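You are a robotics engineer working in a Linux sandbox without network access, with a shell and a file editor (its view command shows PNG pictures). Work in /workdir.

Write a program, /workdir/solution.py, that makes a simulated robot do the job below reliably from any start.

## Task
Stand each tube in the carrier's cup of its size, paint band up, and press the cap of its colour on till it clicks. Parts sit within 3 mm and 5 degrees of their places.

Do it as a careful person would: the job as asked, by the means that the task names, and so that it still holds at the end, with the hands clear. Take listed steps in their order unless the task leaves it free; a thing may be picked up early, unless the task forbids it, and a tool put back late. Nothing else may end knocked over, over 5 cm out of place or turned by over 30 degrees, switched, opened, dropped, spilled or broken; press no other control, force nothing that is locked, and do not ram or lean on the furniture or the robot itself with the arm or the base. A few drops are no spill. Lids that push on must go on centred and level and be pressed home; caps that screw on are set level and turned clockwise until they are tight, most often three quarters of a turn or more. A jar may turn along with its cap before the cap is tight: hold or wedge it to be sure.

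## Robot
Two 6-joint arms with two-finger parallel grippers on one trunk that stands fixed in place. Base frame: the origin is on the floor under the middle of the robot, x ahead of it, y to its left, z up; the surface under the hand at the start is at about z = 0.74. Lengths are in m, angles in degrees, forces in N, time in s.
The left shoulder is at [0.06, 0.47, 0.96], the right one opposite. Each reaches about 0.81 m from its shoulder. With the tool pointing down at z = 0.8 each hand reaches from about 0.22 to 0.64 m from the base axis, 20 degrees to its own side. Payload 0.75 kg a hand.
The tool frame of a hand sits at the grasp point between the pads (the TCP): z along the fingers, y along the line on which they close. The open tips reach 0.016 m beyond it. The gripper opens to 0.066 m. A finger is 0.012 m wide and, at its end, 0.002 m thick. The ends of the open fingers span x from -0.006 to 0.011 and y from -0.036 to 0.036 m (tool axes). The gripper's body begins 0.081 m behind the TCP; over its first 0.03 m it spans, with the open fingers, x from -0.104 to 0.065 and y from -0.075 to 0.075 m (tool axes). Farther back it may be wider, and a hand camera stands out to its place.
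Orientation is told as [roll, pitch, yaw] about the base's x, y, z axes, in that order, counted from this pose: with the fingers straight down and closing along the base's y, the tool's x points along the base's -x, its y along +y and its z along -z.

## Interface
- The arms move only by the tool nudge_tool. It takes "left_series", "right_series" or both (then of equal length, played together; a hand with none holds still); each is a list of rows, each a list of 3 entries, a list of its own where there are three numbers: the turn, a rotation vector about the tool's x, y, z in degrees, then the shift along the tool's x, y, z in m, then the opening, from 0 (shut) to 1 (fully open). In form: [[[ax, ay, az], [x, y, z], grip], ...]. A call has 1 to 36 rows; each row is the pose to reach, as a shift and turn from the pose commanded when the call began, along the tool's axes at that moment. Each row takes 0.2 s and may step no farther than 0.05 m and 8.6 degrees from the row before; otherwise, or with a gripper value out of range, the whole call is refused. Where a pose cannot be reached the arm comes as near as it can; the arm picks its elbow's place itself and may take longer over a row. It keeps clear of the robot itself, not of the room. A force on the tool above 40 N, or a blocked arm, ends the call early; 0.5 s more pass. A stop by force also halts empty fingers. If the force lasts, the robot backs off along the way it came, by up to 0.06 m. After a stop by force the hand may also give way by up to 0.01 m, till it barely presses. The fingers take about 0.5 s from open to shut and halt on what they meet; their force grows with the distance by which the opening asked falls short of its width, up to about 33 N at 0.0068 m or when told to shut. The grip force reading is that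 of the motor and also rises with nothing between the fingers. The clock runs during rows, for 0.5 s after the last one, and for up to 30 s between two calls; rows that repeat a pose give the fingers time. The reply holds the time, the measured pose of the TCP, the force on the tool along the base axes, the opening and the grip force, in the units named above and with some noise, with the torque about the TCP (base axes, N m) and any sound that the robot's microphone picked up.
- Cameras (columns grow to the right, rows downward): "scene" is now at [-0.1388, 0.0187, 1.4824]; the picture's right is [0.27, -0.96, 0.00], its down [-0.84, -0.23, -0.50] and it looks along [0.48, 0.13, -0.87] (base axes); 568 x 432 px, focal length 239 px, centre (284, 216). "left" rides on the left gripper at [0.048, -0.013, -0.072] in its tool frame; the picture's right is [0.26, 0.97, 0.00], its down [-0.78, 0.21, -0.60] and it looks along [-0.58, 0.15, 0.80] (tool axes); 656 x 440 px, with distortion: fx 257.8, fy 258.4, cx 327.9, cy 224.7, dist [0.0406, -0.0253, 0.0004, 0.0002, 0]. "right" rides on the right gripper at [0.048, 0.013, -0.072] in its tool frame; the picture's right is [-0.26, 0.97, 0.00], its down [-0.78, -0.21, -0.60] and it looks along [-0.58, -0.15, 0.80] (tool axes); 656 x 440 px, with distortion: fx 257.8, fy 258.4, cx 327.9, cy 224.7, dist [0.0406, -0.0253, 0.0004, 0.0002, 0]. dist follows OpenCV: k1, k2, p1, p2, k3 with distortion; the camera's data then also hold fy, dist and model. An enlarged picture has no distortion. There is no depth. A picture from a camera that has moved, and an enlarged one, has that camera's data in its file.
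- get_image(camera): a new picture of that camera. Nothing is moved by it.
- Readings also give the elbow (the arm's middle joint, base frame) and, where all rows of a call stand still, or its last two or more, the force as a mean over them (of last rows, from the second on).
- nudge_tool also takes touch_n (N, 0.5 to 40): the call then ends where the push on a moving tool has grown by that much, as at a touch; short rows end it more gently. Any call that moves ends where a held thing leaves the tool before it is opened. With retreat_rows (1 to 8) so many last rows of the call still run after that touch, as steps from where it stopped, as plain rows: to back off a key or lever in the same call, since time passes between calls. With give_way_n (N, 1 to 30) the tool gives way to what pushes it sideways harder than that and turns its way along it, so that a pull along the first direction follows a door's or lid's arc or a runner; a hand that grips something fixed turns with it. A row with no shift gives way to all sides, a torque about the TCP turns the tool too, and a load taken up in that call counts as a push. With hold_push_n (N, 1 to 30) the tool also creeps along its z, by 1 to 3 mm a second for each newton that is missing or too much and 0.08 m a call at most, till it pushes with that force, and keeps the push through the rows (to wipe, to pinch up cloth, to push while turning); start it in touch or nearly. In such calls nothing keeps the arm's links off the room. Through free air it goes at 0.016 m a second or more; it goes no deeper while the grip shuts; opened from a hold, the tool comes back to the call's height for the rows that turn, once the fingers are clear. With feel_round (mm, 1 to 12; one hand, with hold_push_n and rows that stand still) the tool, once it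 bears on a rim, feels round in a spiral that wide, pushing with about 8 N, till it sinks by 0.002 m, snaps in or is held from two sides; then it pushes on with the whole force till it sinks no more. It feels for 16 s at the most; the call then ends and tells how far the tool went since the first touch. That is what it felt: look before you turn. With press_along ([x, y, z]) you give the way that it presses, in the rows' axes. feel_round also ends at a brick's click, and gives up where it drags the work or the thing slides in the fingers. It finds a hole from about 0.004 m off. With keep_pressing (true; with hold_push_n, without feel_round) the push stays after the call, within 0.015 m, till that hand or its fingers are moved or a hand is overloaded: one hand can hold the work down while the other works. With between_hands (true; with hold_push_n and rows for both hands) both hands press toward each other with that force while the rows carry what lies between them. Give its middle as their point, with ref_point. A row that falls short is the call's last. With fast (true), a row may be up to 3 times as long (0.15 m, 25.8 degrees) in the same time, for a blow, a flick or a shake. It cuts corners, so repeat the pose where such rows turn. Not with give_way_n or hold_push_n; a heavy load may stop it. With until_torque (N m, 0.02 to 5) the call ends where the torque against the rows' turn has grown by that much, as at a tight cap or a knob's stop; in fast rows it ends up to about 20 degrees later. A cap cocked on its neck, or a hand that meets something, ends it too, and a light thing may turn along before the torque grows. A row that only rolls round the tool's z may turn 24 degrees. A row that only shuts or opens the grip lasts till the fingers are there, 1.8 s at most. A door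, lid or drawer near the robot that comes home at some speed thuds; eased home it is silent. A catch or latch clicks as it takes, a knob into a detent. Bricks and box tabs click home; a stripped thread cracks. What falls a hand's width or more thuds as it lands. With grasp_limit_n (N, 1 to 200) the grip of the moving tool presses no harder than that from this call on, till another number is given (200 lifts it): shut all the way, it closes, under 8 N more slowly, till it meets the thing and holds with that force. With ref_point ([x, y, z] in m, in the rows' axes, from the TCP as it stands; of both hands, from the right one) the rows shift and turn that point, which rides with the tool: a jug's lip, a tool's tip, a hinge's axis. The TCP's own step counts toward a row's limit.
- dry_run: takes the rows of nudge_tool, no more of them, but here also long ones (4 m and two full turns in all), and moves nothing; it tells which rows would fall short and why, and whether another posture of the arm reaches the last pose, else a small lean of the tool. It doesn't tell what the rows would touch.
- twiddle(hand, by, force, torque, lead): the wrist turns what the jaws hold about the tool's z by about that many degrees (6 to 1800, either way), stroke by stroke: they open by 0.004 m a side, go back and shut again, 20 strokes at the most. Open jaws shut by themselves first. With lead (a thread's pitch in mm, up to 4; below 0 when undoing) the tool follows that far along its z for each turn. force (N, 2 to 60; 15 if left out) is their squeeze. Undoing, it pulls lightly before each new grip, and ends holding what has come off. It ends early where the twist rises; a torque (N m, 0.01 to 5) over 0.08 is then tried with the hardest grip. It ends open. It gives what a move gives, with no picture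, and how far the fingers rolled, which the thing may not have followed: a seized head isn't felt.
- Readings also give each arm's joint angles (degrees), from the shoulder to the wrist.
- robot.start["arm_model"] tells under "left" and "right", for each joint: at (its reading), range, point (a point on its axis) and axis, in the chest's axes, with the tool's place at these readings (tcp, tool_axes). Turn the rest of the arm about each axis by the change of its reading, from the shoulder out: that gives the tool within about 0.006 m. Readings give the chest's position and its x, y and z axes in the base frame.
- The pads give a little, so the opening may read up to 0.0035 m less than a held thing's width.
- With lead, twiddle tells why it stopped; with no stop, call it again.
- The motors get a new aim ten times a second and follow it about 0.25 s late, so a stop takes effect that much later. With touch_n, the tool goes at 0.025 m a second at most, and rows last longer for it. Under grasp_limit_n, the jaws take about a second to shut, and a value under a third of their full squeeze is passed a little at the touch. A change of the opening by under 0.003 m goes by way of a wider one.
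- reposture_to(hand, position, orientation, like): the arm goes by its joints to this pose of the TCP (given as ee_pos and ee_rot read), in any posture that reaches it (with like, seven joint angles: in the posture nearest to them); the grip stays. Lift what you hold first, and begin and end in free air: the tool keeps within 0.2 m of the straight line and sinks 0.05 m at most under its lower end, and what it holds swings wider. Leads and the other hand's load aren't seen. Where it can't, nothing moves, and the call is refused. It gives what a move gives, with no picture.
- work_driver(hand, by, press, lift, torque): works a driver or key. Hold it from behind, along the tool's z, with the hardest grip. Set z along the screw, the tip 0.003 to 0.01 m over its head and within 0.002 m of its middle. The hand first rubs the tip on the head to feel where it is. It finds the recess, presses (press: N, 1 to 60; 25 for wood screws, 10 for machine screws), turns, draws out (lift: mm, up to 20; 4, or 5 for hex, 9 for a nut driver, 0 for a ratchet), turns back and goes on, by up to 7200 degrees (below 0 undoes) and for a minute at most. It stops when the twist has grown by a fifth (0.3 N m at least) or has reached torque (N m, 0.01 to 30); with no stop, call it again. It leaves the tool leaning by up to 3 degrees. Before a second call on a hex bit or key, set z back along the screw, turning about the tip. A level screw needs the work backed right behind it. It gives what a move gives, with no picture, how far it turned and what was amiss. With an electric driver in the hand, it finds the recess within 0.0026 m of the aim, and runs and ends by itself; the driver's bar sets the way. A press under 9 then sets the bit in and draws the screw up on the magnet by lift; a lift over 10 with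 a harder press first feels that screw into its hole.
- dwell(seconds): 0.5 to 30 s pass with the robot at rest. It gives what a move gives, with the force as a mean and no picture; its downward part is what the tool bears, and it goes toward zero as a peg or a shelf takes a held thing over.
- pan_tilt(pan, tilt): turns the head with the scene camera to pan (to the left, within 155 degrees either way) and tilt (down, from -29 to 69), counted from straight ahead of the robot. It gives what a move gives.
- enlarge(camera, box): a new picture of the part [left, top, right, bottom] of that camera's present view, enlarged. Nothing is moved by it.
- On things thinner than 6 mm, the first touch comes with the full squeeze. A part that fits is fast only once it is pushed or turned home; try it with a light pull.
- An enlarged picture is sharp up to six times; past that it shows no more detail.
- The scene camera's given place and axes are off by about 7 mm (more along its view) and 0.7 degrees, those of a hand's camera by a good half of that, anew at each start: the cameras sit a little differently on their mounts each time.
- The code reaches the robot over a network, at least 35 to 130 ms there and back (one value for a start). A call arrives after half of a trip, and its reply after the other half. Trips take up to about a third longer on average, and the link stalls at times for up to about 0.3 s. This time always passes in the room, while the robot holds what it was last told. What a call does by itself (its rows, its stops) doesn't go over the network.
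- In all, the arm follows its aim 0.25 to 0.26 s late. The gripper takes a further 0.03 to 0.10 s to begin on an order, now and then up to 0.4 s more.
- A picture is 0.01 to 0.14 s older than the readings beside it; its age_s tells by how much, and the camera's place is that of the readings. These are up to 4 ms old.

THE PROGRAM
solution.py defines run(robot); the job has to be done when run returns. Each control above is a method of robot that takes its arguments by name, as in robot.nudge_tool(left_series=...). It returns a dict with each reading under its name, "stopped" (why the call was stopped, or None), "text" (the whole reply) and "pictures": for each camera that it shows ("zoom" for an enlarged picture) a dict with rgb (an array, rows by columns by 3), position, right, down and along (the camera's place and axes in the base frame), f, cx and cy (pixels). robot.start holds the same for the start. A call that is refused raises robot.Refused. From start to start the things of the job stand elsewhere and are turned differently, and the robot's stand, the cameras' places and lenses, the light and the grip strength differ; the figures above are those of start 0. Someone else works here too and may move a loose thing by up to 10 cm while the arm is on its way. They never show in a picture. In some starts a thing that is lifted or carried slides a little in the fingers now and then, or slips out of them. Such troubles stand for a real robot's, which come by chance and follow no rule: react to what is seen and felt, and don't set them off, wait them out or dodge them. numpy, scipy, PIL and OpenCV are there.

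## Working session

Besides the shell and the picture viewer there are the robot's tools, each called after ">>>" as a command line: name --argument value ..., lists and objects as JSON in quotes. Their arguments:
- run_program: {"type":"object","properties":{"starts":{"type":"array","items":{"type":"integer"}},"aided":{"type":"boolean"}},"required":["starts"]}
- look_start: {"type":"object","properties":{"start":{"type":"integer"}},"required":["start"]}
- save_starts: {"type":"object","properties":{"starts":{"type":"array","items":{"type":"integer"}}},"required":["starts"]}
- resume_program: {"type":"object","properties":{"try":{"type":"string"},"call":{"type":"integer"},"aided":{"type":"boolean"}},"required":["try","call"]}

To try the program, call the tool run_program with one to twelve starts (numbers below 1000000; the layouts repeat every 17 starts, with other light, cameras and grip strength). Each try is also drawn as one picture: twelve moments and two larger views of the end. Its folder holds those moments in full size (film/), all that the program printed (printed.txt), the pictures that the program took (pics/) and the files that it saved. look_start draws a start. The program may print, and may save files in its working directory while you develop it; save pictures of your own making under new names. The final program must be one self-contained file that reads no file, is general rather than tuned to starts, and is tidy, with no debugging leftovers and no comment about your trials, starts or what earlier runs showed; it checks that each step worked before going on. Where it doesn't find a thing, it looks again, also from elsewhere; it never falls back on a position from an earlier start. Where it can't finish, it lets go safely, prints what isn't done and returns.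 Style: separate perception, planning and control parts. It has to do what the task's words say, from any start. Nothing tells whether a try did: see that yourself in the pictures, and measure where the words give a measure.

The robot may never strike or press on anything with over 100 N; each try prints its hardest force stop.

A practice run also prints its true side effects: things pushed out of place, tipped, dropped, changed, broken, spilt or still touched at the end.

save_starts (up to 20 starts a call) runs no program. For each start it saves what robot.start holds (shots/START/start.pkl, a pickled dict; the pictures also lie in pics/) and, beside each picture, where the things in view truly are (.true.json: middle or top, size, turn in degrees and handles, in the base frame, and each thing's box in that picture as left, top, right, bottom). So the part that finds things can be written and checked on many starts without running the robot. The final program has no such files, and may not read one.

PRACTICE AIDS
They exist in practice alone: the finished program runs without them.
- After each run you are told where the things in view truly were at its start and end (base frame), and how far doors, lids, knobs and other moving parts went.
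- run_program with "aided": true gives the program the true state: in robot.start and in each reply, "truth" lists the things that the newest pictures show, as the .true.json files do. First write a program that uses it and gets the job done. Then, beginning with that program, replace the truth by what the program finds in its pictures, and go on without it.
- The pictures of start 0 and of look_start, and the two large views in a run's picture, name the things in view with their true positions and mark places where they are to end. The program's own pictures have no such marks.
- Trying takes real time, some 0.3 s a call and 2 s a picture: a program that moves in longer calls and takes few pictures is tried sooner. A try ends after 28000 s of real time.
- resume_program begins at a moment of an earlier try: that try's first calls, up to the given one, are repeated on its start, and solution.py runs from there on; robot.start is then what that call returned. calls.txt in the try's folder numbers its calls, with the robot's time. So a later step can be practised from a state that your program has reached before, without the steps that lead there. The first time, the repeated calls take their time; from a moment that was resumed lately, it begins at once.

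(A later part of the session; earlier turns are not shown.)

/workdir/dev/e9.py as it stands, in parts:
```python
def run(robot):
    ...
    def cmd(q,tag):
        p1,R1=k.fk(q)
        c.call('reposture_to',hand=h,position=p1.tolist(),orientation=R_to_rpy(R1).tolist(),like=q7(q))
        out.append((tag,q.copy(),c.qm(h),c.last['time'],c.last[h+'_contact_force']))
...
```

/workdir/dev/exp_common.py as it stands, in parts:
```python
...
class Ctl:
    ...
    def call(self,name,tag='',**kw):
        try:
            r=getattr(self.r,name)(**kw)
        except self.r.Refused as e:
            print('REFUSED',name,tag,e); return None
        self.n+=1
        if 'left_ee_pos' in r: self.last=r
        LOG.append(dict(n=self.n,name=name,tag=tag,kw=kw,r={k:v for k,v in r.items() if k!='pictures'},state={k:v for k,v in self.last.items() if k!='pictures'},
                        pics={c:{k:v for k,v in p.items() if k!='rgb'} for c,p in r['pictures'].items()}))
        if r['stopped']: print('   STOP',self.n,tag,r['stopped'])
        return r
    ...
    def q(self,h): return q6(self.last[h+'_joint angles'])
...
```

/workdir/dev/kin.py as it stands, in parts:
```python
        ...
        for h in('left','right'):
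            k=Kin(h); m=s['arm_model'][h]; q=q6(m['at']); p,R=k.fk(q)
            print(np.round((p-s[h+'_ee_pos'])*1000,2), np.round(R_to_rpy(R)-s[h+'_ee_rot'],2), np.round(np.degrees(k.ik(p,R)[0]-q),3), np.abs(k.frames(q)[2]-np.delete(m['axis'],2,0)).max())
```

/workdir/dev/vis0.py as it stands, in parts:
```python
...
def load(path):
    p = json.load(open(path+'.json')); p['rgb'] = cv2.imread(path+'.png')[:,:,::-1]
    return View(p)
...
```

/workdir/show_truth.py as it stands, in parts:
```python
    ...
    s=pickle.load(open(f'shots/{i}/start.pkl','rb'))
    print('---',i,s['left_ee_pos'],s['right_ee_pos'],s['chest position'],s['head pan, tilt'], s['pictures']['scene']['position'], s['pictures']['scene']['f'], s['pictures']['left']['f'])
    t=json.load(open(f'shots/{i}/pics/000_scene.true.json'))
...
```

View /workdir/v/g1.png

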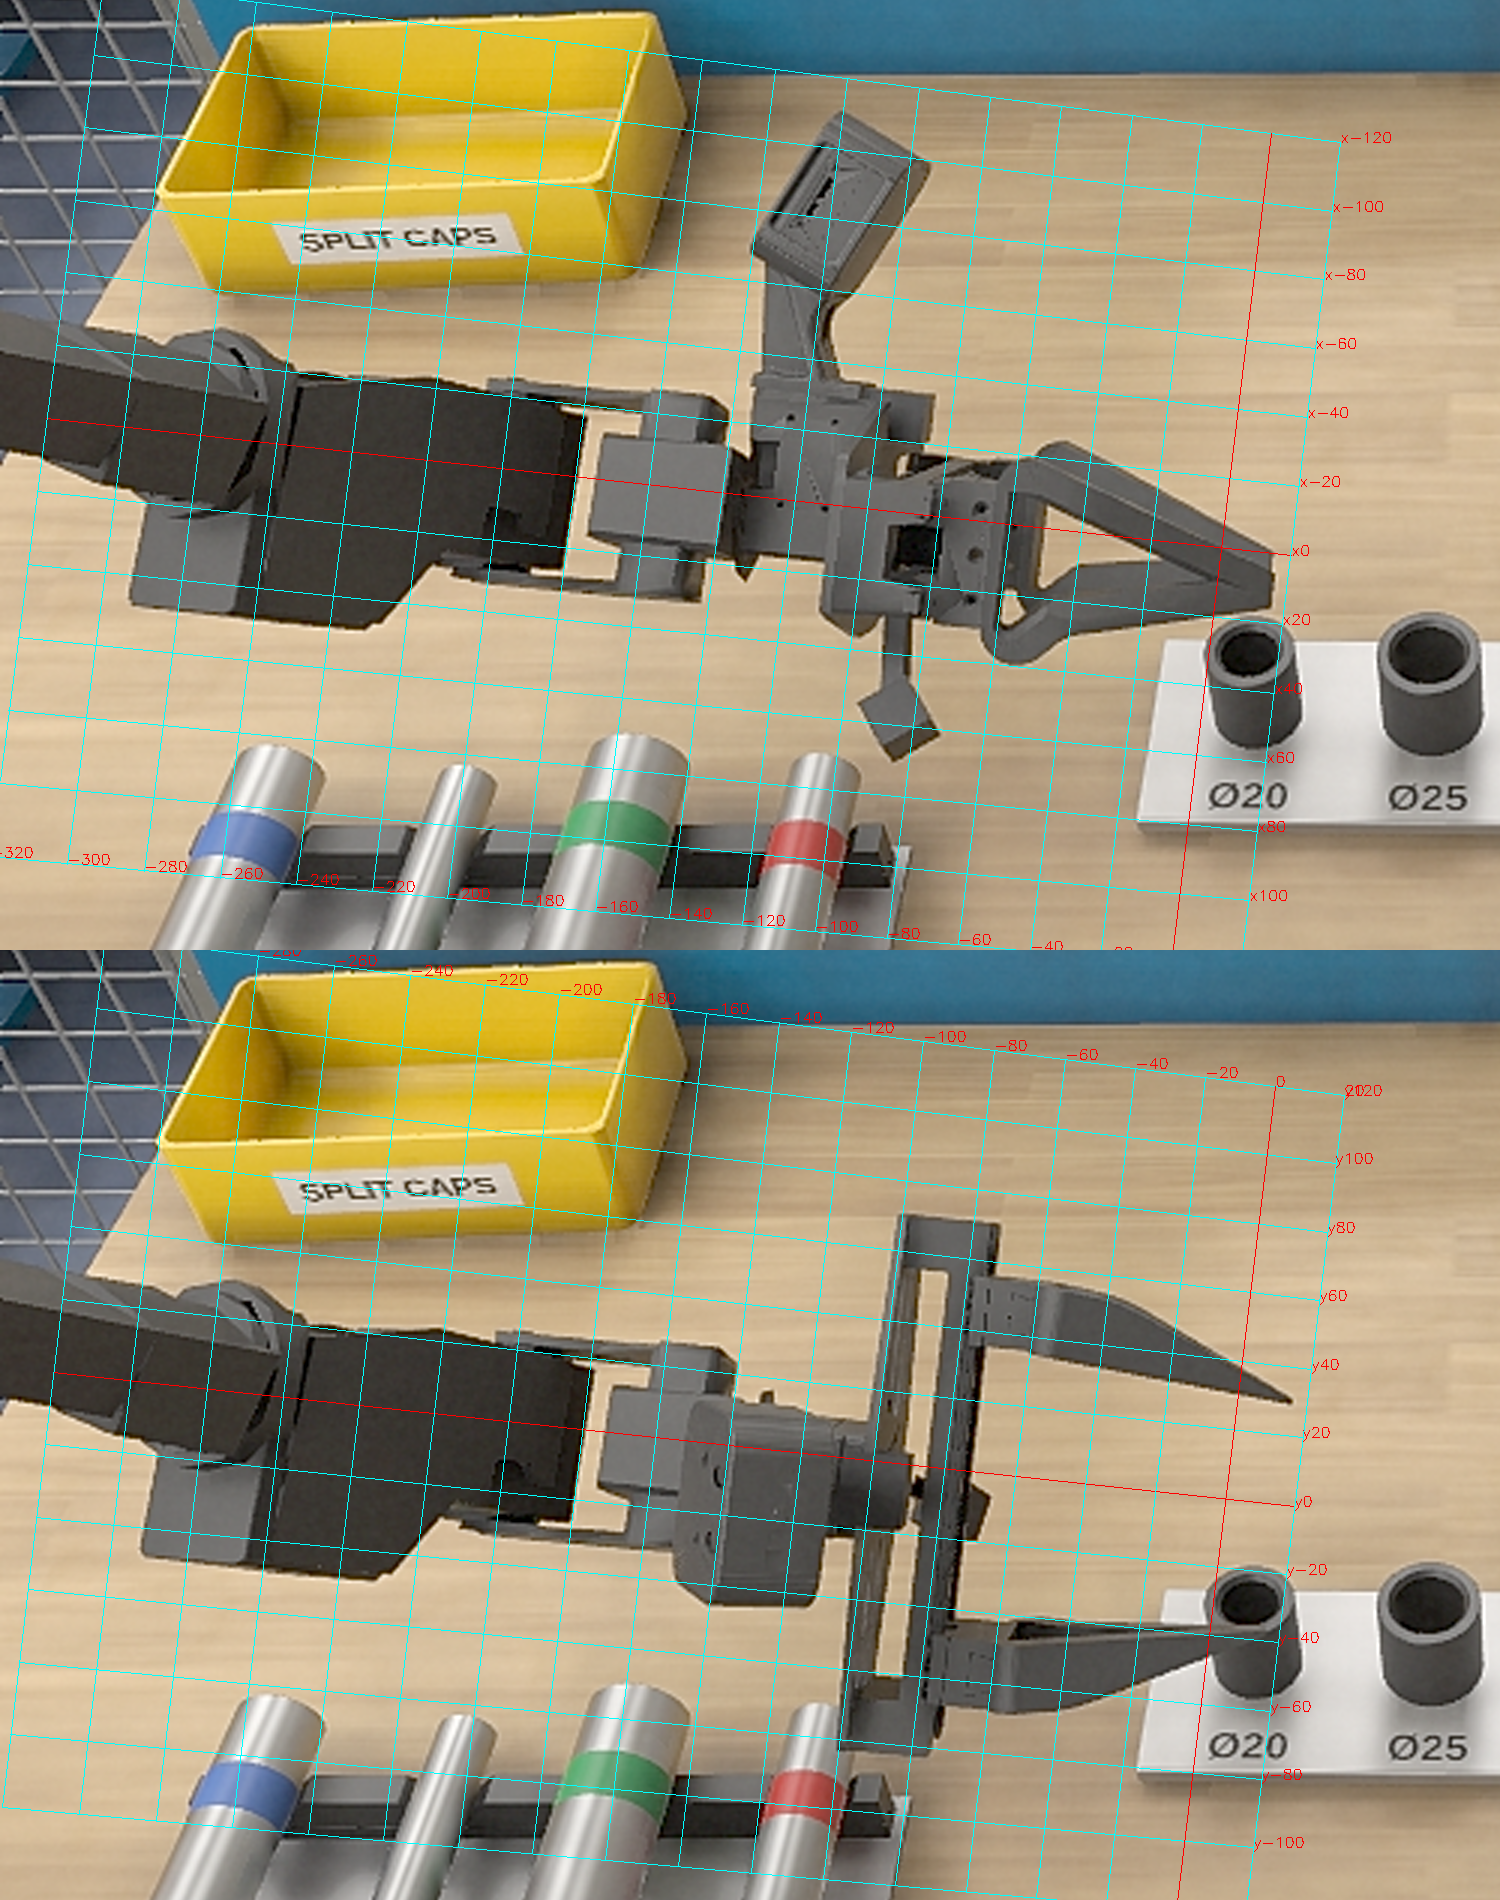

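```bash
mkdir -p /workdir/dev/src; cd /workdir/dev/src
cat > a_base.py <<'E'
"""Stand four banded tubes in the carrier's cups and press their caps on.

Perception keeps one estimate of the parts, the cameras and the arms' own
errors, and corrects it by fitting the parts' outlines to the pictures.
Planning picks hands, grips, postures and paths on that estimate.  Control
moves the soft arms in small, corrected steps.  The job ties them together,
checks every step and starts afresh from a new look when one fails.

Lengths are in metres and angles in radians; poses are 4 x 4 matrices.
"""
import itertools
from collections import namedtuple

import cv2
import numpy as np
from scipy.spatial.transform import Rotation

SIDES = ("left", "right")
OTHER = {"left": "right", "right": "left"}
TABLE = 0.74
FULL_OPENING = 0.066
DEG = np.pi / 180
UP = np.array([0.0, 0.0, 1.0])
FINGERS_DOWN = np.diag([-1.0, 1.0, -1.0])


class Setback(Exception):
    """A step did not work out; the job looks again and plans anew."""


# --------------------------------------------------------------------------
# Geometry
# --------------------------------------------------------------------------

def length(vectors):
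    return np.sqrt(np.sum(np.square(vectors), axis=-1))


def unit(vectors):
    return vectors / np.maximum(length(vectors), 1e-12)[..., None]


def rotation(*vector):
    return cv2.Rodrigues(np.array(vector, float))[0]


def pose_of(position=(0, 0, 0), axes=None):
    pose = np.eye(4)
    pose[:3, 3] = position
    if axes is not None:
        pose[:3, :3] = axes
    return pose


def inverse(pose):
    return pose_of(-pose[:3, 3] @ pose[:3, :3], pose[:3, :3].T)


def carry(pose, points):
    return np.asarray(points) @ pose[:3, :3].T + pose[:3, 3]


def shifted(pose, shift):
    return pose_of(pose[:3, 3] + shift, pose[:3, :3])


def spun(pose, angle):
    """The pose turned about its own z."""
    return pose @ pose_of(axes=rotation(0, 0, angle))


def from_twist(twist):
    return pose_of(twist[:3], rotation(*twist[3:]))


def to_twist(pose):
    turn = Rotation.from_matrix(pose[:3, :3]).as_rotvec()
    return np.r_[pose[:3, 3], turn]


def adjoint(pose):
    """Takes a twist from the pose's frame to its parent's."""
    matrix = np.zeros((6, 6))
    matrix[:3, :3] = matrix[3:, 3:] = pose[:3, :3]
    matrix[:3, 3:] = np.cross(pose[:3, 3], pose[:3, :3].T).T
    return matrix


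def righted(pose, axis=UP):
    """The pose turned the shortest way until its z lies along the axis."""
    normal = np.cross(pose[:3, 2], axis)
    angle = np.arctan2(length(normal), pose[:3, 2] @ axis)
    about = unit(normal) if length(normal) > 1e-9 else pose[:3, 0]
    return pose_of(pose[:3, 3], rotation(*about * angle) @ pose[:3, :3])


def lean_of(pose):
    return np.arccos(np.clip(pose[2, 2], -1, 1))


def lying(position, heading):
    """A pose whose z is level and whose x points up."""
    axes = rotation(0, 0, heading + np.pi) @ rotation(0, -np.pi / 2, 0)
    return pose_of(position, axes)


def tool_axes(heading, lean):
    """The fingers lean from straight down toward the heading."""
    return rotation(0, 0, heading) @ rotation(0, -lean, 0) @ FINGERS_DOWN


def rod(start, end, start_radius, end_radius):
    """A chain of balls, as rows of x, y, z and radius."""
    start, end = np.r_[start, start_radius], np.r_[end, end_radius]
    count = length((end - start)[:3]) / ((start_radius + end_radius) / 2)
    return np.linspace(start, end, int(count) + 2)


def carry_balls(pose, balls):
    return np.c_[carry(pose, balls[:, :3]), balls[:, 3]]


def ball_gap(balls, others):
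    apart = length(balls[:, None, :3] - others[None, :, :3])
    return np.min(apart - balls[:, 3:] - others[:, 3])


def balls_hide(balls, eye, points, beyond=False):
    """Which sight lines run into a ball (also behind the point, if asked)."""
    centres = balls[:, :3] - eye
    outside = length(centres) > balls[:, 3] + 0.01
    centres, radii = centres[outside], balls[outside, 3]
    along = unit(points - eye) @ centres.T
    limit = np.inf if beyond else length(points - eye)[:, None]
    miss = np.sum(centres ** 2, axis=1) - along ** 2
    return np.any((miss < radii ** 2) & (along > 0) & (along < limit), axis=1)


class Cylinders:
    """Solid cylinders, given as rows of centre, axis, half length, radius."""

    def __init__(self, rows):
        rows = np.reshape(rows, (-1, 8))
        self.centres, self.axes = rows[:, :3], rows[:, 3:6]
        self.halves, self.radii = rows[:, 6], rows[:, 7]

    def gap(self, balls):
        offsets = balls[:, None, :3] - self.centres
        along = np.sum(offsets * self.axes, axis=-1)
        across = np.sqrt(np.abs(np.sum(offsets ** 2, axis=-1) - along ** 2))
        outside = np.hypot(np.maximum(np.abs(along) - self.halves, 0),
                           np.maximum(across - self.radii, 0))
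        return np.min(outside - balls[:, 3:], initial=1.0)

    def hide(self, eye, points, grow, beyond=False):
        """Which sight lines run into a cylinder grown by so much."""
        rays, start = points - eye, eye - self.centres
        ray_z = rays @ self.axes.T + 1e-12
        start_z = np.sum(start * self.axes, axis=1)
        a = np.sum(rays ** 2, axis=1)[:, None] - ray_z ** 2 + 1e-12
        b = rays @ start.T - ray_z * start_z
        c = np.sum(start ** 2, axis=1) - start_z ** 2 - (self.radii + grow) ** 2
        root = np.sqrt(np.maximum(b * b - a * c, 0))
        ends = [(sign * (self.halves + grow) - start_z) / ray_z for sign in (1, -1)]
        enter = np.maximum(np.maximum((-b - root) / a, np.minimum(*ends)), 0)
        leave = np.minimum((-b + root) / a, np.maximum(*ends))
        return np.any(enter < (leave if beyond else np.minimum(leave, 1)), axis=1)


# --------------------------------------------------------------------------
# Models of the parts and of the arms
# --------------------------------------------------------------------------

# How the logarithm of red, green and blue rises on entering a surface.  Bare
# steel mirrors its surroundings, so that any change counts as its edge.
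TINTS = {
    "yellow": (0.5, 0.5, -1.0),
    "red": (1.0, -0.75, -0.25),
    "blue": (-0.75, -0.25, 1.0),
    "green": (-1.0, 1.0, 0.0),
    "black": (-0.33, -0.33, -0.33),
    "grey": (-1.0, 0.0, 1.0),
    "steel": (0.0, 0.0, 0.0),
}
TUBE_RADII = {"yellow": 0.010, "red": 0.0125, "blue": 0.015, "green": 0.0175}
EDGE_STEP = 0.002


def edge_rows(points, tangents, outwards, tint):
    """An outline is rows of a point, its tangent, the way out and the tint."""
    return np.hstack(np.broadcast_arrays(points, tangents, outwards, TINTS[tint]))


def straight_edge(start, end, outward, tint, step=EDGE_STEP):
    start, end = np.array(start), np.array(end)
    count = max(int(length(end - start) / step), 1)
    points = start + np.outer((np.arange(count) + 0.5) / count, end - start)
    return edge_rows(points, unit(end - start), outward, tint)


def round_edge(height, radius, middle, half_angle, tint, outward=None):
    count = max(int(2 * half_angle * radius / EDGE_STEP), 3)
    angles = middle + np.linspace(-half_angle, half_angle, count + 2)[1:-1]
    radial = np.c_[np.cos(angles), np.sin(angles), np.zeros(count)]
    return edge_rows(radius * radial + height * UP, np.cross(UP, radial),
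                     radial if outward is None else outward, tint)


def facing(eye, radius):
    """Middle and half angle of the side of a cylinder that the eye sees."""
    ratio = min(radius / max(length(eye[:2]), 1e-9), 0.99)
    return np.arctan2(eye[1], eye[0]), np.arccos(ratio)


def flanks(eye, radius, low, high, tint):
    middle, half_angle = facing(eye, radius)
    edges = []
    for angle in (middle - half_angle, middle + half_angle):
        radial = np.array([np.cos(angle), np.sin(angle), 0])
        edges.append(straight_edge(radius * radial + low * UP,
                                   radius * radial + high * UP, radial, tint))
    return edges


def end_edge(eye, radius, height, way, tint):
    """The outline at the end of a cylinder that faces up (way 1) or down."""
    middle, half_angle = facing(eye, radius)
    if (eye[2] - height) * way > 0:
        return round_edge(height, radius, middle + np.pi, np.pi - half_angle, tint)
    return round_edge(height, radius, middle, half_angle, tint, way * UP)


def silhouette(eye, radius, low, high, tint):
    return flanks(eye, radius, low, high, tint) + [
        end_edge(eye, radius, low, -1, tint), end_edge(eye, radius, high, 1, tint)]


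class RoundPart:
    """A tube or a cap; its frame is at its middle, with z toward its top."""

    def __init__(self, name, colour, radius, mass):
        self.name, self.colour, self.radius, self.mass = name, colour, radius, mass

    def cylinders(self, pose):
        return [np.r_[pose[:3, 3], pose[:3, 2], self.half, self.radius]]

    def balls(self):
        end = max(self.half - self.radius / 2, 0) * UP
        return rod(-end, end, 1.1 * self.radius, 1.1 * self.radius)


class Tube(RoundPart):
    half = 0.065
    band = (0.028, 0.043)
    wall = 0.002

    def __init__(self, colour):
        radius = TUBE_RADII[colour]
        super().__init__(colour + " tube", colour, radius, 12 * radius)

    def outline(self, eye):
        low, high = self.band
        middle, half_angle = facing(eye, self.radius)
        edges = flanks(eye, self.radius, -self.half, low, "steel")
        edges += flanks(eye, self.radius, low, high, self.colour)
        edges += flanks(eye, self.radius, high, self.half, "steel")
        for way, height in ((-1, low), (1, high)):
            edges.append(round_edge(height, self.radius, middle, half_angle,
                                    self.colour, way * UP))
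            edges.append(end_edge(eye, self.radius, way * self.half, way, "steel"))
        return np.vstack(edges)


class Cap(RoundPart):
    half = 0.0105
    depth = 0.0175

    def __init__(self, colour):
        super().__init__(colour + " cap", colour, TUBE_RADII[colour] + 0.003, 0.01)

    def outline(self, eye):
        return np.vstack(silhouette(eye, self.radius, -self.half, self.half, self.colour))


class Carrier:
    """Its frame lies on the table under the row of cups, x along the row."""

    name = "carrier"
    cups = {"yellow": -0.1055, "red": -0.040, "blue": 0.0303, "green": 0.1057}
    wall, floor, rim = 0.0063, 0.008, 0.045
    corners = np.array([[-0.145, -0.048, 0.0075], [0.145, -0.048, 0.0075],
                        [0.145, 0.036, 0.0075], [-0.145, 0.036, 0.0075]])

    def cup(self, colour, height):
        return pose_of((self.cups[colour], 0, height))

    def cylinders(self, pose):
        return [np.r_[carry(pose, (x, 0, self.rim / 2)), pose[:3, 2], self.rim / 2,
                      TUBE_RADII[colour] + self.wall] for colour, x in self.cups.items()]

    def outline(self, eye):
        edges = []
        for colour, x in self.cups.items():
            cup = np.vstack(silhouette(eye - (x, 0, 0), TUBE_RADII[colour] + self.wall,
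                                       self.floor, self.rim, "black"))
            cup[:, 0] += x
            edges.append(cup)
        for start, end in zip(self.corners, np.roll(self.corners, -1, axis=0)):
            outward = np.cross(unit(end - start), UP)
            drop = start[2] * UP * (outward @ (eye - start) > 0)
            edges.append(straight_edge(start - drop, end - drop, outward, "grey", 0.006))
        return np.vstack(edges)


PAD_X = 0.0025
FINGER = np.vstack(
    [rod((PAD_X + spread * 0.002, 0.002, 0.013), (0.005 + spread * 0.019, 0.012, -0.05),
         0.003, 0.011) for spread in (-1, 0, 1)]
    + [rod((x, 0.012, -0.06), (x, 0.012, -0.07), 0.013, 0.013) for x in (-0.008, 0.014)])
PALM = np.vstack([
    rod((0, -0.062, -0.093), (0, 0.062, -0.093), 0.022, 0.022),
    rod((0, 0, -0.115), (0, 0, -0.2), 0.03, 0.036),
    rod((-0.03, 0, -0.116), (-0.06, 0, -0.116), 0.018, 0.018),
    rod((-0.07, 0, -0.113), (-0.088, 0, -0.106), 0.026, 0.026)])


class Chain:
    """Kinematics and shape of one arm, from the robot's own model of it."""

    def __init__(self, side, start):
        model = start["arm_model"][side]
        points = np.array(model["point"])
        self.sign = 1 if side == "left" else -1
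        self.shoulder = points[1] + start["chest position"]
        upper = points[3] - points[1]
        self.upper, self.fore = length(upper), length(points[5] - points[3])
        self.hand = length(model["tcp"] - points[5])
        self.crank = np.arccos(upper[2] / self.upper) - model["at"][1] * DEG
        self.low, self.high = np.delete(model["range"], 2, axis=0).T * DEG
        tool = read_pose(start, side)
        self.camera = inverse(tool) @ picture_pose(start["pictures"][side])
        housing = self.camera[:3, 3] - 0.013 * self.camera[:3, 2]
        stalk = rod(housing, housing * (0.5, 1, 1), 0.013, 0.008)
        self.body = np.vstack([PALM, stalk])

    def links(self, q):
        """The tool's pose, and each joint's axis and a point on it."""
        base = rotation(0, 0, -self.sign * q[0])
        rise = q[1] + self.crank
        elbow = self.shoulder + self.upper * base @ (np.sin(rise), 0, np.cos(rise))
        fore = base @ rotation(0, q[1] + q[2], 0)
        wrist = elbow + self.fore * fore[:, 2]
        hand = fore @ rotation(0, 0, -self.sign * q[3]) @ rotation(0, q[4], 0)
        tool = pose_of(wrist + self.hand * hand[:, 2],
                       hand @ rotation(0, 0, -self.sign * q[5]))
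        axes = np.array([-self.sign * UP, base[:, 1], base[:, 1], -self.sign * fore[:, 2],
                         hand[:, 1], -self.sign * hand[:, 2]])
        return tool, axes, np.array([self.shoulder] * 2 + [elbow] + [wrist] * 3)

    def pose(self, q):
        return self.links(q)[0]

    def jacobian(self, q):
        """Twists about the base's origin, one column for each joint."""
        _, axes, points = self.links(q)
        return np.hstack([np.cross(points, axes), axes]).T

    def torques(self, q, load):
        """The pull of gravity on each joint, in N m."""
        tool, axes, points = self.links(q)
        shoulder, elbow, wrist, tip = points[1], points[2], points[3], tool[:3, 3]
        weights = ((2, 0.8, (shoulder + 2 * elbow) / 3), (3, 0.75, (elbow + wrist) / 2),
                   (6, 0.75, (wrist + tip) / 2), (6, load, tip))
        torques = np.zeros(6)
        for joints, mass, centre in weights:
            levers = np.sum(np.cross(UP, centre - points) * axes, axis=1)
            torques[:joints] += 9.81 * mass * levers[:joints]
        return torques

    def postures(self, pose):
        """The joint angles that give the pose, whatever the joints' ranges."""
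        wrist = pose[:3, 3] - self.hand * pose[:3, 2] - self.shoulder
        reach = length(wrist)
        if not 0.1 < reach < self.upper + self.fore:
            return []
        upper, fore = self.upper, self.fore
        swing = np.arctan2(wrist[1], wrist[0])
        lift = (np.arccos(wrist[2] / reach) - self.crank
                - np.arccos((upper ** 2 + reach ** 2 - fore ** 2) / (2 * upper * reach)))
        bend = self.crank + np.arccos((reach ** 2 - upper ** 2 - fore ** 2) / (2 * upper * fore))
        rest = (rotation(0, 0, swing) @ rotation(0, lift + bend, 0)).T @ pose[:3, :3]
        return [np.array([-self.sign * swing, lift, bend,
                          -self.sign * np.arctan2(way * rest[1, 2], way * rest[0, 2]),
                          way * np.arccos(np.clip(rest[2, 2], -1, 1)),
                          -self.sign * np.arctan2(way * rest[2, 1], -way * rest[2, 0])])
                for way in (1, -1)]

    def margin(self, q):
        return min(np.min(q - self.low), np.min(self.high - q))

    def balls(self, q, opening):
        """The fingers, and the rest of the hand and the arm, as balls."""
        tool, _, points = self.links(q)
        shoulder, elbow, wrist = points[1:4]
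        finger = FINGER + (0, opening / 2, 0, 0)
        fingers = carry_balls(tool, np.vstack([finger, finger * (1, -1, 1, 1)]))
        forearm = unit(elbow - wrist)
        return fingers, np.vstack([
            carry_balls(tool, self.body),
            rod(wrist + 0.03 * forearm, wrist + 0.09 * forearm, 0.042, 0.05),
            rod(wrist + 0.13 * forearm, elbow, 0.033, 0.04),
            rod(elbow, shoulder, 0.05, 0.06)])


def read_pose(reply, side):
    turn = Rotation.from_euler("xyz", reply[side + "_ee_rot"], degrees=True)
    return pose_of(reply[side + "_ee_pos"], turn.as_matrix() @ FINGERS_DOWN)


def picture_pose(picture):
    axes = np.array([picture["right"], picture["down"], picture["along"]]).T
    return pose_of(picture["position"], Rotation.from_matrix(axes).as_matrix())


E
cat > b_belief.py <<'E'
# --------------------------------------------------------------------------
# Perception: the estimate
# --------------------------------------------------------------------------

def spreads(x, y, z, about_x, about_y, about_z):
    """A covariance of a pose from its spreads in millimetres and degrees."""
    return np.diag(np.r_[np.array([x, y, z]) / 1000,
                         np.array([about_x, about_y, about_z]) * DEG] ** 2)


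def in_frame(covariance, axes):
    """A covariance along the parent's axes, told along a child's axes."""
    change = adjoint(pose_of(axes=axes.T))
    return change @ covariance @ change.T


Sighting = namedtuple("Sighting", "pose weights residual share surprise")


class Belief:
    """A Kalman filter over the parts, the cameras' mounts and the arms.

    Parts and cameras hang in a tree, on the table (None), on a hand or on
    another part.  A joint differs from its reading by a fixed offset, by a
    flex under gravity and by a slack that changes as the arm moves.
    """

    OFFSET = np.array([0.7, 0.8, 0.8, 1.5, 1.5, 2.5]) * DEG
    FLEX = np.array([0.0, 0.1, 0.15, 0.5, 0.5, 0.0]) * DEG
    SLACK = np.array([0.06, 0.08, 0.08, 0.2, 0.2, 0.2]) * DEG
    SLACK_TRAVEL = 40 * DEG
    FIT_ERROR = spreads(0.1, 0.1, 0.1, 0.1, 0.1, 0.1)

    def __init__(self, chains, parts):
        self.chains = chains
        self.joints = {side: np.zeros(6) for side in SIDES}
        self.openings = {side: FULL_OPENING for side in SIDES}
        self.errors = {side: np.zeros((3, 6)) for side in SIDES}
        self.parent, self.local, self.block, self.mounts = {}, {}, {}, {}
        self.parts, self.fixtures = parts, []
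        cameras = [("camera", name) for name in SIDES + ("scene",)]
        size = 0
        for node in list(SIDES) + cameras + parts:
            self.block[node] = slice(size, size + (18 if node in SIDES else 6))
            size = self.block[node].stop
        self.covariance = np.zeros((size, size))
        for side in SIDES:
            self.restart(side, np.diag(np.r_[self.OFFSET, self.FLEX, self.SLACK] ** 2))
            self.put(("camera", side), side, np.eye(4), spreads(4, 4, 4, 0.4, 0.4, 0.4))
        self.put(("camera", "scene"), None, np.eye(4), spreads(5, 5, 9, 0.6, 0.6, 0.6))

    def restart(self, node, covariance):
        block = self.block[node]
        self.covariance[block, :] = self.covariance[:, block] = 0
        self.covariance[block, block] = covariance

    def put(self, node, parent, local, covariance):
        self.parent[node], self.local[node] = parent, local
        self.restart(node, covariance)

    def hang(self, part, parent, pose, covariance):
        """Hang a part on a parent; the covariance is along the parent's axes."""
        local = inverse(self.pose(parent)) @ pose
        self.put(part, parent, local, in_frame(covariance, local[:3, :3]))

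    def doubt(self, part, covariance):
        """Widen a part's covariance, along its parent's axes."""
        block = self.block[part]
        self.covariance[block, block] += in_frame(covariance, self.local[part][:3, :3])

    def forget(self, part):
        self.parent.pop(part, None)

    def knows(self, part):
        return part in self.parent and (
            self.parent[part] not in self.parts or self.knows(self.parent[part]))

    def held_by(self, side):
        return next((part for part in self.parts if self.parent.get(part) == side), None)

    def take_reading(self, side, q, opening):
        keep = np.exp(-length(q - self.joints[side]) / self.SLACK_TRAVEL)
        slack = slice(self.block[side].stop - 6, self.block[side].stop)
        self.errors[side][2] *= keep
        self.covariance[slack, :] *= keep
        self.covariance[:, slack] *= keep
        self.covariance[slack, slack] += np.diag((1 - keep ** 2) * self.SLACK ** 2)
        self.joints[side], self.openings[side] = q, opening

    def take_mount(self, camera, told):
        """Follow the place that a camera's latest picture tells for it."""
        node = ("camera", camera)
        if camera in SIDES:
            told = inverse(self.chains[camera].pose(self.joints[camera])) @ told
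        before = self.mounts.get(camera, np.eye(4))
        self.local[node] = told @ inverse(before) @ self.local[node]
        self.mounts[camera] = told

    def torques(self, side, q):
        held = self.held_by(side)
        return self.chains[side].torques(q, held.mass if held else 0)

    def joint_error(self, side, q):
        offset, flex, slack = self.errors[side]
        return offset + flex * self.torques(side, q) + slack

    def true_joints(self, side):
        return self.joints[side] + self.joint_error(side, self.joints[side])

    def pose(self, node):
        if node is None:
            return np.eye(4)
        if node in SIDES:
            return self.chains[node].pose(self.true_joints(node))
        return self.pose(self.parent[node]) @ self.local[node]

    def jacobian(self, node):
        """How the state moves a node, as a twist about the base's origin."""
        if node is None or node in SIDES:
            jacobian = np.zeros((6, len(self.covariance)))
            if node:
                joints = self.chains[node].jacobian(self.true_joints(node))
                flex = joints * self.torques(node, self.joints[node])
                jacobian[:, self.block[node]] = np.hstack([joints, flex, joints])
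            return jacobian
        jacobian = self.jacobian(self.parent[node])
        jacobian[:, self.block[node]] = adjoint(self.pose(node))
        return jacobian

    def relative(self, part, viewer):
        """A part's pose in a viewer's frame, and its Jacobian in its own."""
        pose = self.pose(part)
        jacobian = adjoint(inverse(pose)) @ (self.jacobian(part) - self.jacobian(viewer))
        return inverse(self.pose(viewer)) @ pose, jacobian

    def expect(self, part, viewer):
        pose, jacobian = self.relative(part, viewer)
        return pose, jacobian @ self.covariance @ jacobian.T

    def fuse(self, part, viewer, sighting):
        weights, total = sighting.weights, np.zeros(len(self.covariance))
        noise = np.eye(6) + weights @ self.FIT_ERROR @ weights.T
        for _ in range(3):
            pose, jacobian = self.relative(part, viewer)
            rows = weights @ jacobian
            miss = sighting.residual - weights @ to_twist(inverse(sighting.pose) @ pose)
            spread = rows @ self.covariance
            gain = np.linalg.solve(spread @ rows.T + noise, spread).T
            step = gain @ (miss + rows @ total) - total
            total += step
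            for side in SIDES:
                self.errors[side] += step[self.block[side]].reshape(3, 6)
            for node in self.parent:
                self.local[node] = self.local[node] @ from_twist(step[self.block[node]])
        covariance = self.covariance - gain @ spread
        self.covariance = (covariance + covariance.T) / 2

    def layout(self):
        """The pose of every part whose place is known."""
        return {part: self.pose(part) for part in self.parts if self.knows(part)}

    def arm_balls(self, side):
        return np.vstack(self.chains[side].balls(self.true_joints(side), self.openings[side]))


def solids(layout, extra=()):
    rows = [row for part, pose in layout.items() for row in part.cylinders(pose)]
    return Cylinders(rows + list(extra))


E
cat > c_vision.py <<'E'
# --------------------------------------------------------------------------
# Perception: fitting outlines to a picture
# --------------------------------------------------------------------------

def log_colour(rgb):
    return np.log(np.maximum(rgb, 0) + 20)


def tint_rise(change, tints):
    """How strongly a change of log colour looks like entering each tint."""
    steel = ~np.any(tints, axis=-1)
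    return np.where(steel, length(change), np.sum(change * tints, axis=-1))


class View:
    """A picture with its lens; points are given in the camera's frame."""

    def __init__(self, camera, picture):
        self.node = ("camera", camera)
        self.rgb = np.asarray(picture["rgb"], np.float32)
        self.size = np.array(self.rgb.shape[1::-1])
        self.focal = np.array([picture["f"], picture.get("fy", picture["f"])])
        self.centre = np.array([picture["cx"], picture["cy"]]) - 0.5
        self.lens = picture.get("dist", np.zeros(5))
        self.smooth = cv2.GaussianBlur(self.rgb, (0, 0), 0.6)
        self.slope_maps = {}

    def project(self, points):
        x, y = (points[..., i] / np.maximum(points[..., 2], 1e-3) for i in (0, 1))
        k1, k2, p1, p2, k3 = self.lens
        r2 = np.minimum(x * x + y * y, 2.6)
        gain = 1 + r2 * (k1 + r2 * (k2 + r2 * k3))
        bent = np.stack([x * gain + 2 * p1 * x * y + p2 * (r2 + 2 * x * x),
                         y * gain + p1 * (r2 + 2 * y * y) + 2 * p2 * x * y], axis=-1)
        return bent * self.focal + self.centre

    def shows(self, points, border=3):
        pixels = self.project(points)
        inside = np.all((pixels > border) & (pixels < self.size - 1 - border), axis=-1)
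        return inside & (points[..., 2] > 0.01)

    def sample(self, pixels):
        return cv2.remap(self.smooth, pixels.astype(np.float32), None, cv2.INTER_CUBIC,
                         borderMode=cv2.BORDER_REPLICATE)

    def slopes(self, pixels, blur):
        """The step of log colour along the rows and the columns."""
        if blur not in self.slope_maps:
            soft = cv2.GaussianBlur(log_colour(self.rgb), (0, 0), blur)
            maps = 2.5 * blur * np.stack(np.gradient(soft, axis=(1, 0)), axis=2)
            maps[[0, -1]] = maps[:, [0, -1]] = 0
            self.slope_maps[blur] = maps
        index = np.clip(np.rint(pixels).astype(int), 0, self.size - 1)
        return self.slope_maps[blur][index[..., 1], index[..., 0]]


class Trace:
    """The part of an outline that a view shows, in pixels."""

    def __init__(self, view, part, pose, hidden):
        outline = part.outline(inverse(pose)[:3, 3])
        outline = outline[view.shows(carry(pose, outline[:, :3]))]
        outline = outline[~hidden(pose, outline)]
        points, tangents, outwards, self.tints = np.split(outline, 4, axis=1)
        self.pixels = view.project(carry(pose, points))
        self.count = len(points)
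        gradient = np.stack([(view.project(carry(pose, points + step)) - self.pixels) / 1e-5
                             for step in 1e-5 * np.eye(3)], axis=-1)
        along = unit(np.einsum("nij,nj->ni", gradient, tangents))
        normals = along[:, ::-1] * (1, -1)
        ways = np.einsum("ni,nij,nj->n", normals, gradient, outwards)
        self.normals = normals * np.sign(ways)[:, None]
        self.motion = np.concatenate([gradient, np.cross(points[:, None], gradient)], axis=-1)
        self.scale = view.focal[0] / length(carry(pose, points))


class OutlineFit:
    """Finds a part near where it is expected in a view."""

    LEAST_POINTS = 20
    TRIALS = 1200

    def __init__(self, view, part, hidden):
        self.view, self.part, self.hidden = view, part, hidden

    def trace(self, pose):
        return Trace(self.view, self.part, pose, self.hidden)

    def fit(self, pose, covariance):
        """The best match as a sighting, or None if too little is in view."""
        values, vectors = np.linalg.eigh(covariance)
        root = vectors * np.sqrt(np.maximum(values, 0))
        trace = self.trace(pose)
        if trace.count < self.LEAST_POINTS:
            return None
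        steps = self.search(trace, root)
        for reach in (4.0, 2.5, 1.5):
            fitted = pose @ from_twist(root @ steps)
            trace = self.trace(fitted)
            if trace.count < self.LEAST_POINTS:
                return None
            reach *= max(1.0, np.median(trace.scale) / 4000)
            rows, offsets, near = self.match(trace, root, steps, reach)
            steps = steps + np.linalg.solve(root.T @ rows.T @ rows @ root + np.eye(6),
                                            root.T @ rows.T @ offsets - steps)
        basis, weights = np.linalg.qr(rows)
        return Sighting(fitted, weights, basis.T @ offsets, np.mean(near), length(steps))

    def search(self, trace, root):
        """Try many poses from the covariance, on ever sharper edge maps."""
        some = np.unique(np.linspace(0, trace.count - 1, 90).astype(int))
        modes = trace.motion[some] @ root
        _, sizes, axes = np.linalg.svd(modes.reshape(-1, 6), full_matrices=False)
        sizes = sizes / np.sqrt(len(some)) + 1e-9
        random = np.random.default_rng(0)
        best, stride = np.zeros((1, 6)), 1.4 * sizes[0]
        while stride > 1.2:
            jumps = random.normal(size=(self.TRIALS, 6)) * np.minimum(1.4, stride / sizes)
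            trials = np.vstack([best, np.resize(best, jumps.shape) + jumps @ axes])
            pixels = trace.pixels[some] + np.einsum("nij,kj->kni", modes, trials)
            blur = 2 ** int(np.clip(np.log2(stride / 3), 0, 3))
            slopes = self.view.slopes(pixels, blur)
            change = -np.einsum("knic,ni->knc", slopes, trace.normals[some])
            scores = np.mean(np.tanh(tint_rise(change, trace.tints[some]) / 0.4), axis=1)
            scores -= 0.004 * np.sum(trials ** 2, axis=1)
            best, stride = trials[np.argsort(-scores)[:20]], stride / 2.2
        return best[0]

    def find_edges(self, trace, reach):
        """For each point, how far out along its normal the likeliest edge lies."""
        places = np.arange(-np.ceil(reach) - 2.5, np.ceil(reach) + 2.6, 0.5)
        across = trace.pixels[:, None] + places[:, None] * trace.normals[:, None]
        along = (trace.normals[:, ::-1] * (1, -1))[:, None]
        profile = np.mean([self.view.sample(across + k * along) for k in (-1, 0, 1)], axis=0)
        steep = length(profile[:, 5:-3] - profile[:, 3:-5])
        logs = log_colour(profile)
        rise = tint_rise(logs[:, 1:-9] - logs[:, 9:-1], trace.tints[:, None])
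        before, here, after = steep[:, :-2], steep[:, 1:-1], steep[:, 2:]
        places = places[5:-5] + 0.25 * (before - after) / np.minimum(before - 2 * here + after, -1e-6)
        worth = np.tanh(rise / 0.4) * np.exp(-0.5 * (places / reach) ** 2)
        worth *= (here >= before) & (here > after) & (rise > 0.12) & (here > 3)
        index = np.arange(trace.count), np.argmax(worth, axis=1)
        return np.where(worth[index] > 0, places[index], 0), worth[index] > 0

    def match(self, trace, root, steps, reach):
        """Weighted equations for the twist that takes the trace onto the edges.

        Stray edges count less, and an even swelling of the outline, which blur
        can cause, is partly put down to the picture.
        """
        offsets, found = self.find_edges(trace, reach)
        rows = np.einsum("ni,nij->nj", trace.normals, trace.motion)
        noise = np.hypot(0.45, 0.00015 * trace.scale)
        design = np.c_[rows @ root, np.full(trace.count, 0.3)]
        misses = offsets
        for _ in range(4):
            weights = found / noise / (1 + (misses / np.maximum(noise, reach / 3)) ** 2)
            weighted = design * weights[:, None]
            change = np.linalg.solve(weighted.T @ weighted + np.eye(7),
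                                     weighted.T @ (offsets * weights) - np.r_[steps, 0])
            misses = offsets - design @ change
        weights = weights * 0.6
        swell = 0.3 * weights
        damping = (1 - 1 / np.sqrt(1 + swell @ swell)) / max(swell @ swell, 1e-9)
        equations = np.c_[rows, offsets] * weights[:, None]
        equations -= damping * np.outer(swell, swell @ equations)
        return equations[:, :6], equations[:, 6], found & (np.abs(misses) < 1.7 * noise)


E
```

```text
(no output)
```

```bash
cd /workdir/dev; cat > t6.py <<'E'
exec(open('src/a_base.py').read())
import pickle,glob
from scipy.optimize import least_squares
np.set_printoptions(precision=3,suppress=True,linewidth=200)
st=pickle.load(open('../shots/0/start.pkl','rb'))
for i in range(0,17,3):
    s=pickle.load(open(f'../shots/{i}/start.pkl','rb'))
    for h in SIDES:
        c=Chain(h,s); q=np.delete(s['arm_model'][h]['at'],2)*DEG
        print(h,np.round([c.upper,c.fore,c.hand,c.crank/DEG],5),c.shoulder,to_twist(inverse(read_pose(s,h))@c.pose(q))*[1e3,1e3,1e3,57,57,57], np.abs(c.postures(c.pose(q))[0]-q).max().round(8))
c=Chain('right',st)
for f in ('009_start0','009_start5'):
    o=pickle.load(open(f'../runs/{f}/steps.pkl','rb')); N=len(o)//4
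    for b in range(4):
        L=o[b*N:b*N+N]
        qc,qb,qd=[np.degrees([e[i] for e in L]) for i in(1,2,4)]
        tau=c.torques(np.radians(qd.mean(0)),0); txt=''
        for j in range(6):
            S,D=np.meshgrid(np.arange(-2.5,1,0.02),np.arange(0,1.3,0.02)); S=S.ravel()[:,None];D=D.ravel()[:,None]
            e=np.mean((np.clip(qb[:,j],qc[:,j]-S-D,qc[:,j]-S+D)-qd[:,j])**2,1); k=e.argmin()
            txt+=' | t %.2f s %.2f b %.2f r %.2f'%(tau[j],S[k,0],D[k,0],np.sqrt(e[k]))
        print(txt)
L=pickle.load(open('../runs/008_start0/log.pkl','rb'))
for e in L:
    if 'snap' in e['r']['text']: print({k:v for k,v in e['r'].items() if k not in('truth',)})
E
python3 t6.py
```

```text
left [ 0.306  0.3    0.2   11.229] [0.06 0.47 0.96] [-0.055 -0.305  0.118  0.043  0.091  0.044] 0.0
right [ 0.306  0.3    0.2   11.224] [ 0.06 -0.47  0.96] [ 0.192 -0.218  0.093 -0.026 -0.001 -0.024] 0.0
left [ 0.306  0.3    0.2   11.221] [0.06 0.47 0.96] [-0.153 -0.286 -0.05   0.052  0.048  0.017] 0.0
right [ 0.306  0.3    0.2   11.222] [ 0.06 -0.47  0.96] [ 0.044 -0.114 -0.106 -0.016  0.003 -0.004] 0.0
left [ 0.306  0.3    0.2   11.22 ] [0.06 0.47 0.96] [ 0.235 -0.282  0.21   0.036  0.031  0.033] 0.0
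right [ 0.306  0.3    0.2   11.226] [ 0.06 -0.47  0.96] [ 0.138 -0.193  0.243  0.045  0.007 -0.082] 0.0
left [ 0.306  0.3    0.2   11.226] [0.06 0.47 0.96] [-0.143  0.004 -0.077 -0.022  0.067  0.075] 0.0
right [ 0.306  0.3    0.2   11.231] [ 0.06 -0.47  0.96] [-0.09   0.171  0.058 -0.034  0.074 -0.061] 0.0
left [ 0.306  0.3    0.2   11.233] [0.06 0.47 0.96] [ 0.064 -0.027  0.045 -0.018  0.044  0.036] 0.0
right [ 0.306  0.3    0.2   11.225] [ 0.06 -0.47  0.96] [ 0.044  0.139 -0.072  0.021  0.032 -0.052] 0.0
left [ 0.306  0.3    0.2   11.226] [0.06 0.47 0.96] [ 0.028  0.164 -0.007 -0.012  0.048  0.079] 0.0
right [ 0.306  0.3    0.2   11.231] [ 0.06 -0.47  0.96] [ 0.254 -0.028 -0.02  -0.036  0.025 -0.067] 0.0
 | t 0.00 s 0.04 b 0.30 r 0.06 | t 8.60 s -1.50 b 0.78 r 0.11 | t 3.62 s -0.34 b 0.32 r 0.33 | t 0.01 s 0.00 b 0.08 r 0.21 | t 0.45 s -0.50 b 0.22 r 0.32 | t 0.00 s 0.04 b 0.20 r 0.20
 | t 0.00 s 0.02 b 0.32 r 0.07 | t 8.14 s -1.38 b 0.74 r 0.12 | t 3.19 s -0.48 b 0.20 r 0.33 | t -0.00 s -0.02 b 0.12 r 0.11 | t -0.02 s -0.08 b 0.00 r 0.30 | t -0.00 s 0.00 b 0.22 r 0.15
 | t 0.00 s 0.00 b 0.32 r 0.06 | t 8.82 s -1.30 b 0.84 r 0.11 | t 3.54 s -0.68 b 0.42 r 0.31 | t -0.01 s -0.06 b 0.04 r 0.83 | t 0.58 s -0.30 b 0.12 r 0.31 | t -0.00 s 0.06 b 0.00 r 0.77
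 | t 0.00 s 0.06 b 0.26 r 0.15 | t 6.28 s -1.12 b 0.62 r 0.13 | t 2.25 s -0.34 b 0.36 r 0.14 | t -0.01 s 0.16 b 0.16 r 0.30 | t 0.70 s -0.34 b 0.10 r 0.20 | t 0.00 s 0.04 b 0.26 r 0.18
 | t 0.00 s 0.06 b 0.30 r 0.06 | t 8.59 s -1.42 b 0.74 r 0.13 | t 3.61 s -0.60 b 0.36 r 0.25 | t 0.01 s -0.02 b 0.04 r 0.23 | t 0.45 s -0.28 b 0.08 r 0.23 | t 0.00 s 0.06 b 0.12 r 0.22
 | t 0.00 s 0.02 b 0.34 r 0.07 | t 8.14 s -1.34 b 0.90 r 0.09 | t 3.19 s -0.46 b 0.32 r 0.22 | t 0.00 s 0.04 b 0.16 r 0.11 | t -0.02 s -0.14 b 0.12 r 0.24 | t -0.00 s 0.00 b 0.32 r 0.14
 | t 0.00 s -0.02 b 0.30 r 0.08 | t 8.82 s -1.38 b 0.84 r 0.10 | t 3.54 s -0.60 b 0.40 r 0.25 | t -0.01 s 0.26 b 0.00 r 0.74 | t 0.58 s -0.26 b 0.00 r 0.25 | t -0.00 s -0.18 b 0.04 r 0.67
 | t 0.00 s 0.04 b 0.34 r 0.09 | t 6.27 s -1.06 b 0.62 r 0.13 | t 2.25 s -0.42 b 0.46 r 0.13 | t -0.01 s 0.14 b 0.08 r 0.26 | t 0.70 s -0.30 b 0.12 r 0.22 | t 0.00 s -0.06 b 0.18 r 0.16
{'stopped': None, 'text': "time: 124.4\nleft_ee_pos: [0.4179, 0.2334, 0.8733]\nleft_ee_rot: [3.5, -49.0, -105.1]\nleft_contact_force: [0.6, -0.6, -0.4]\nleft_mean force: [0.39, -0.15, -0.08]\nleft_moment: [0.01, 0.0, -0.01]\nleft_gripper_width: 0.0464\nleft_grip_force: 0.1\nleft_joint angles: [12.9, 24.1, 0.0, 109.2, -121.2, -61.8, 52.6]\nleft_elbow: [0.2321, 0.4299, 1.21]\nright_ee_pos: [0.4043, 0.1076, 0.8813]\nright_ee_rot: [-0.6, -42.2, 58.7]\nright_contact_force: [-3.1, -5.5, 12.1]\nright_mean force: [-2.0, -4.55, 11.03]\nright_moment: [-0.17, 0.17, 0.03]\nright_gripper_width: 0.0285\nright_grip_force: 33.1\nright_joint angles: [59.6, 45.3, 0.0, 64.0, -2.6, 28.5, 2.9]\nright_elbow: [0.1891, -0.25, 1.1289]\nright joints allow a turn about the tool's z of: [170.0, -180.0]\nchest position: [-0.0002, -0.0002, 0.9598]\nchest axes: [[1.0, 0.0, 0.0002], [0.0, 1.0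, 0.0001], [-0.0002, -0.0001, 1.0]]\nhead pan, tilt: [0.1, 49.9]\nheard: snap\nstops so far: 1, the hardest at 40 N", 'time': 124.4, 'left_ee_pos': [0.4179, 0.2334, 0.8733], 'left_ee_rot': [3.5, -49.0, -105.1], 'left_contact_force': [0.6, -0.6, -0.4], 'left_mean force': [0.39, -0.15, -0.08], 'left_moment': [0.01, 0.0, -0.01], 'left_gripper_width': 0.0464, 'left_grip_force': 0.1, 'left_joint angles': [12.9, 24.1, 0.0, 109.2, -121.2, -61.8, 52.6], 'left_elbow': [0.2321, 0.4299, 1.21], 'right_ee_pos': [0.4043, 0.1076, 0.8813], 'right_ee_rot': [-0.6, -42.2, 58.7], 'right_contact_force': [-3.1, -5.5, 12.1], 'right_mean force': [-2.0, -4.55, 11.03], 'right_moment': [-0.17, 0.17, 0.03], 'right_gripper_width': 0.0285, 'right_grip_force': 33.1, 'right_joint angles': [59.6, 45.3, 0.0, 64.0, -2.6, 28.5, 2.9], 'right_elbow': [0.1891, -0.25, 1.1289], "right joints allow a turn about the tool's z of": [170.0, -180.0], 'chest position': [-0.0002, -0.0002, 0.9598], 'chest axes': [[1.0, 0.0, 0.0002], [0.0, 1.0, 0.0001], [-0.0002, -0.0001, 1.0]], 'head pan, tilt': [0.1, 49.9], 'heard': 'snap', 'stops so far': '1, the hardest at 40 N'}
```

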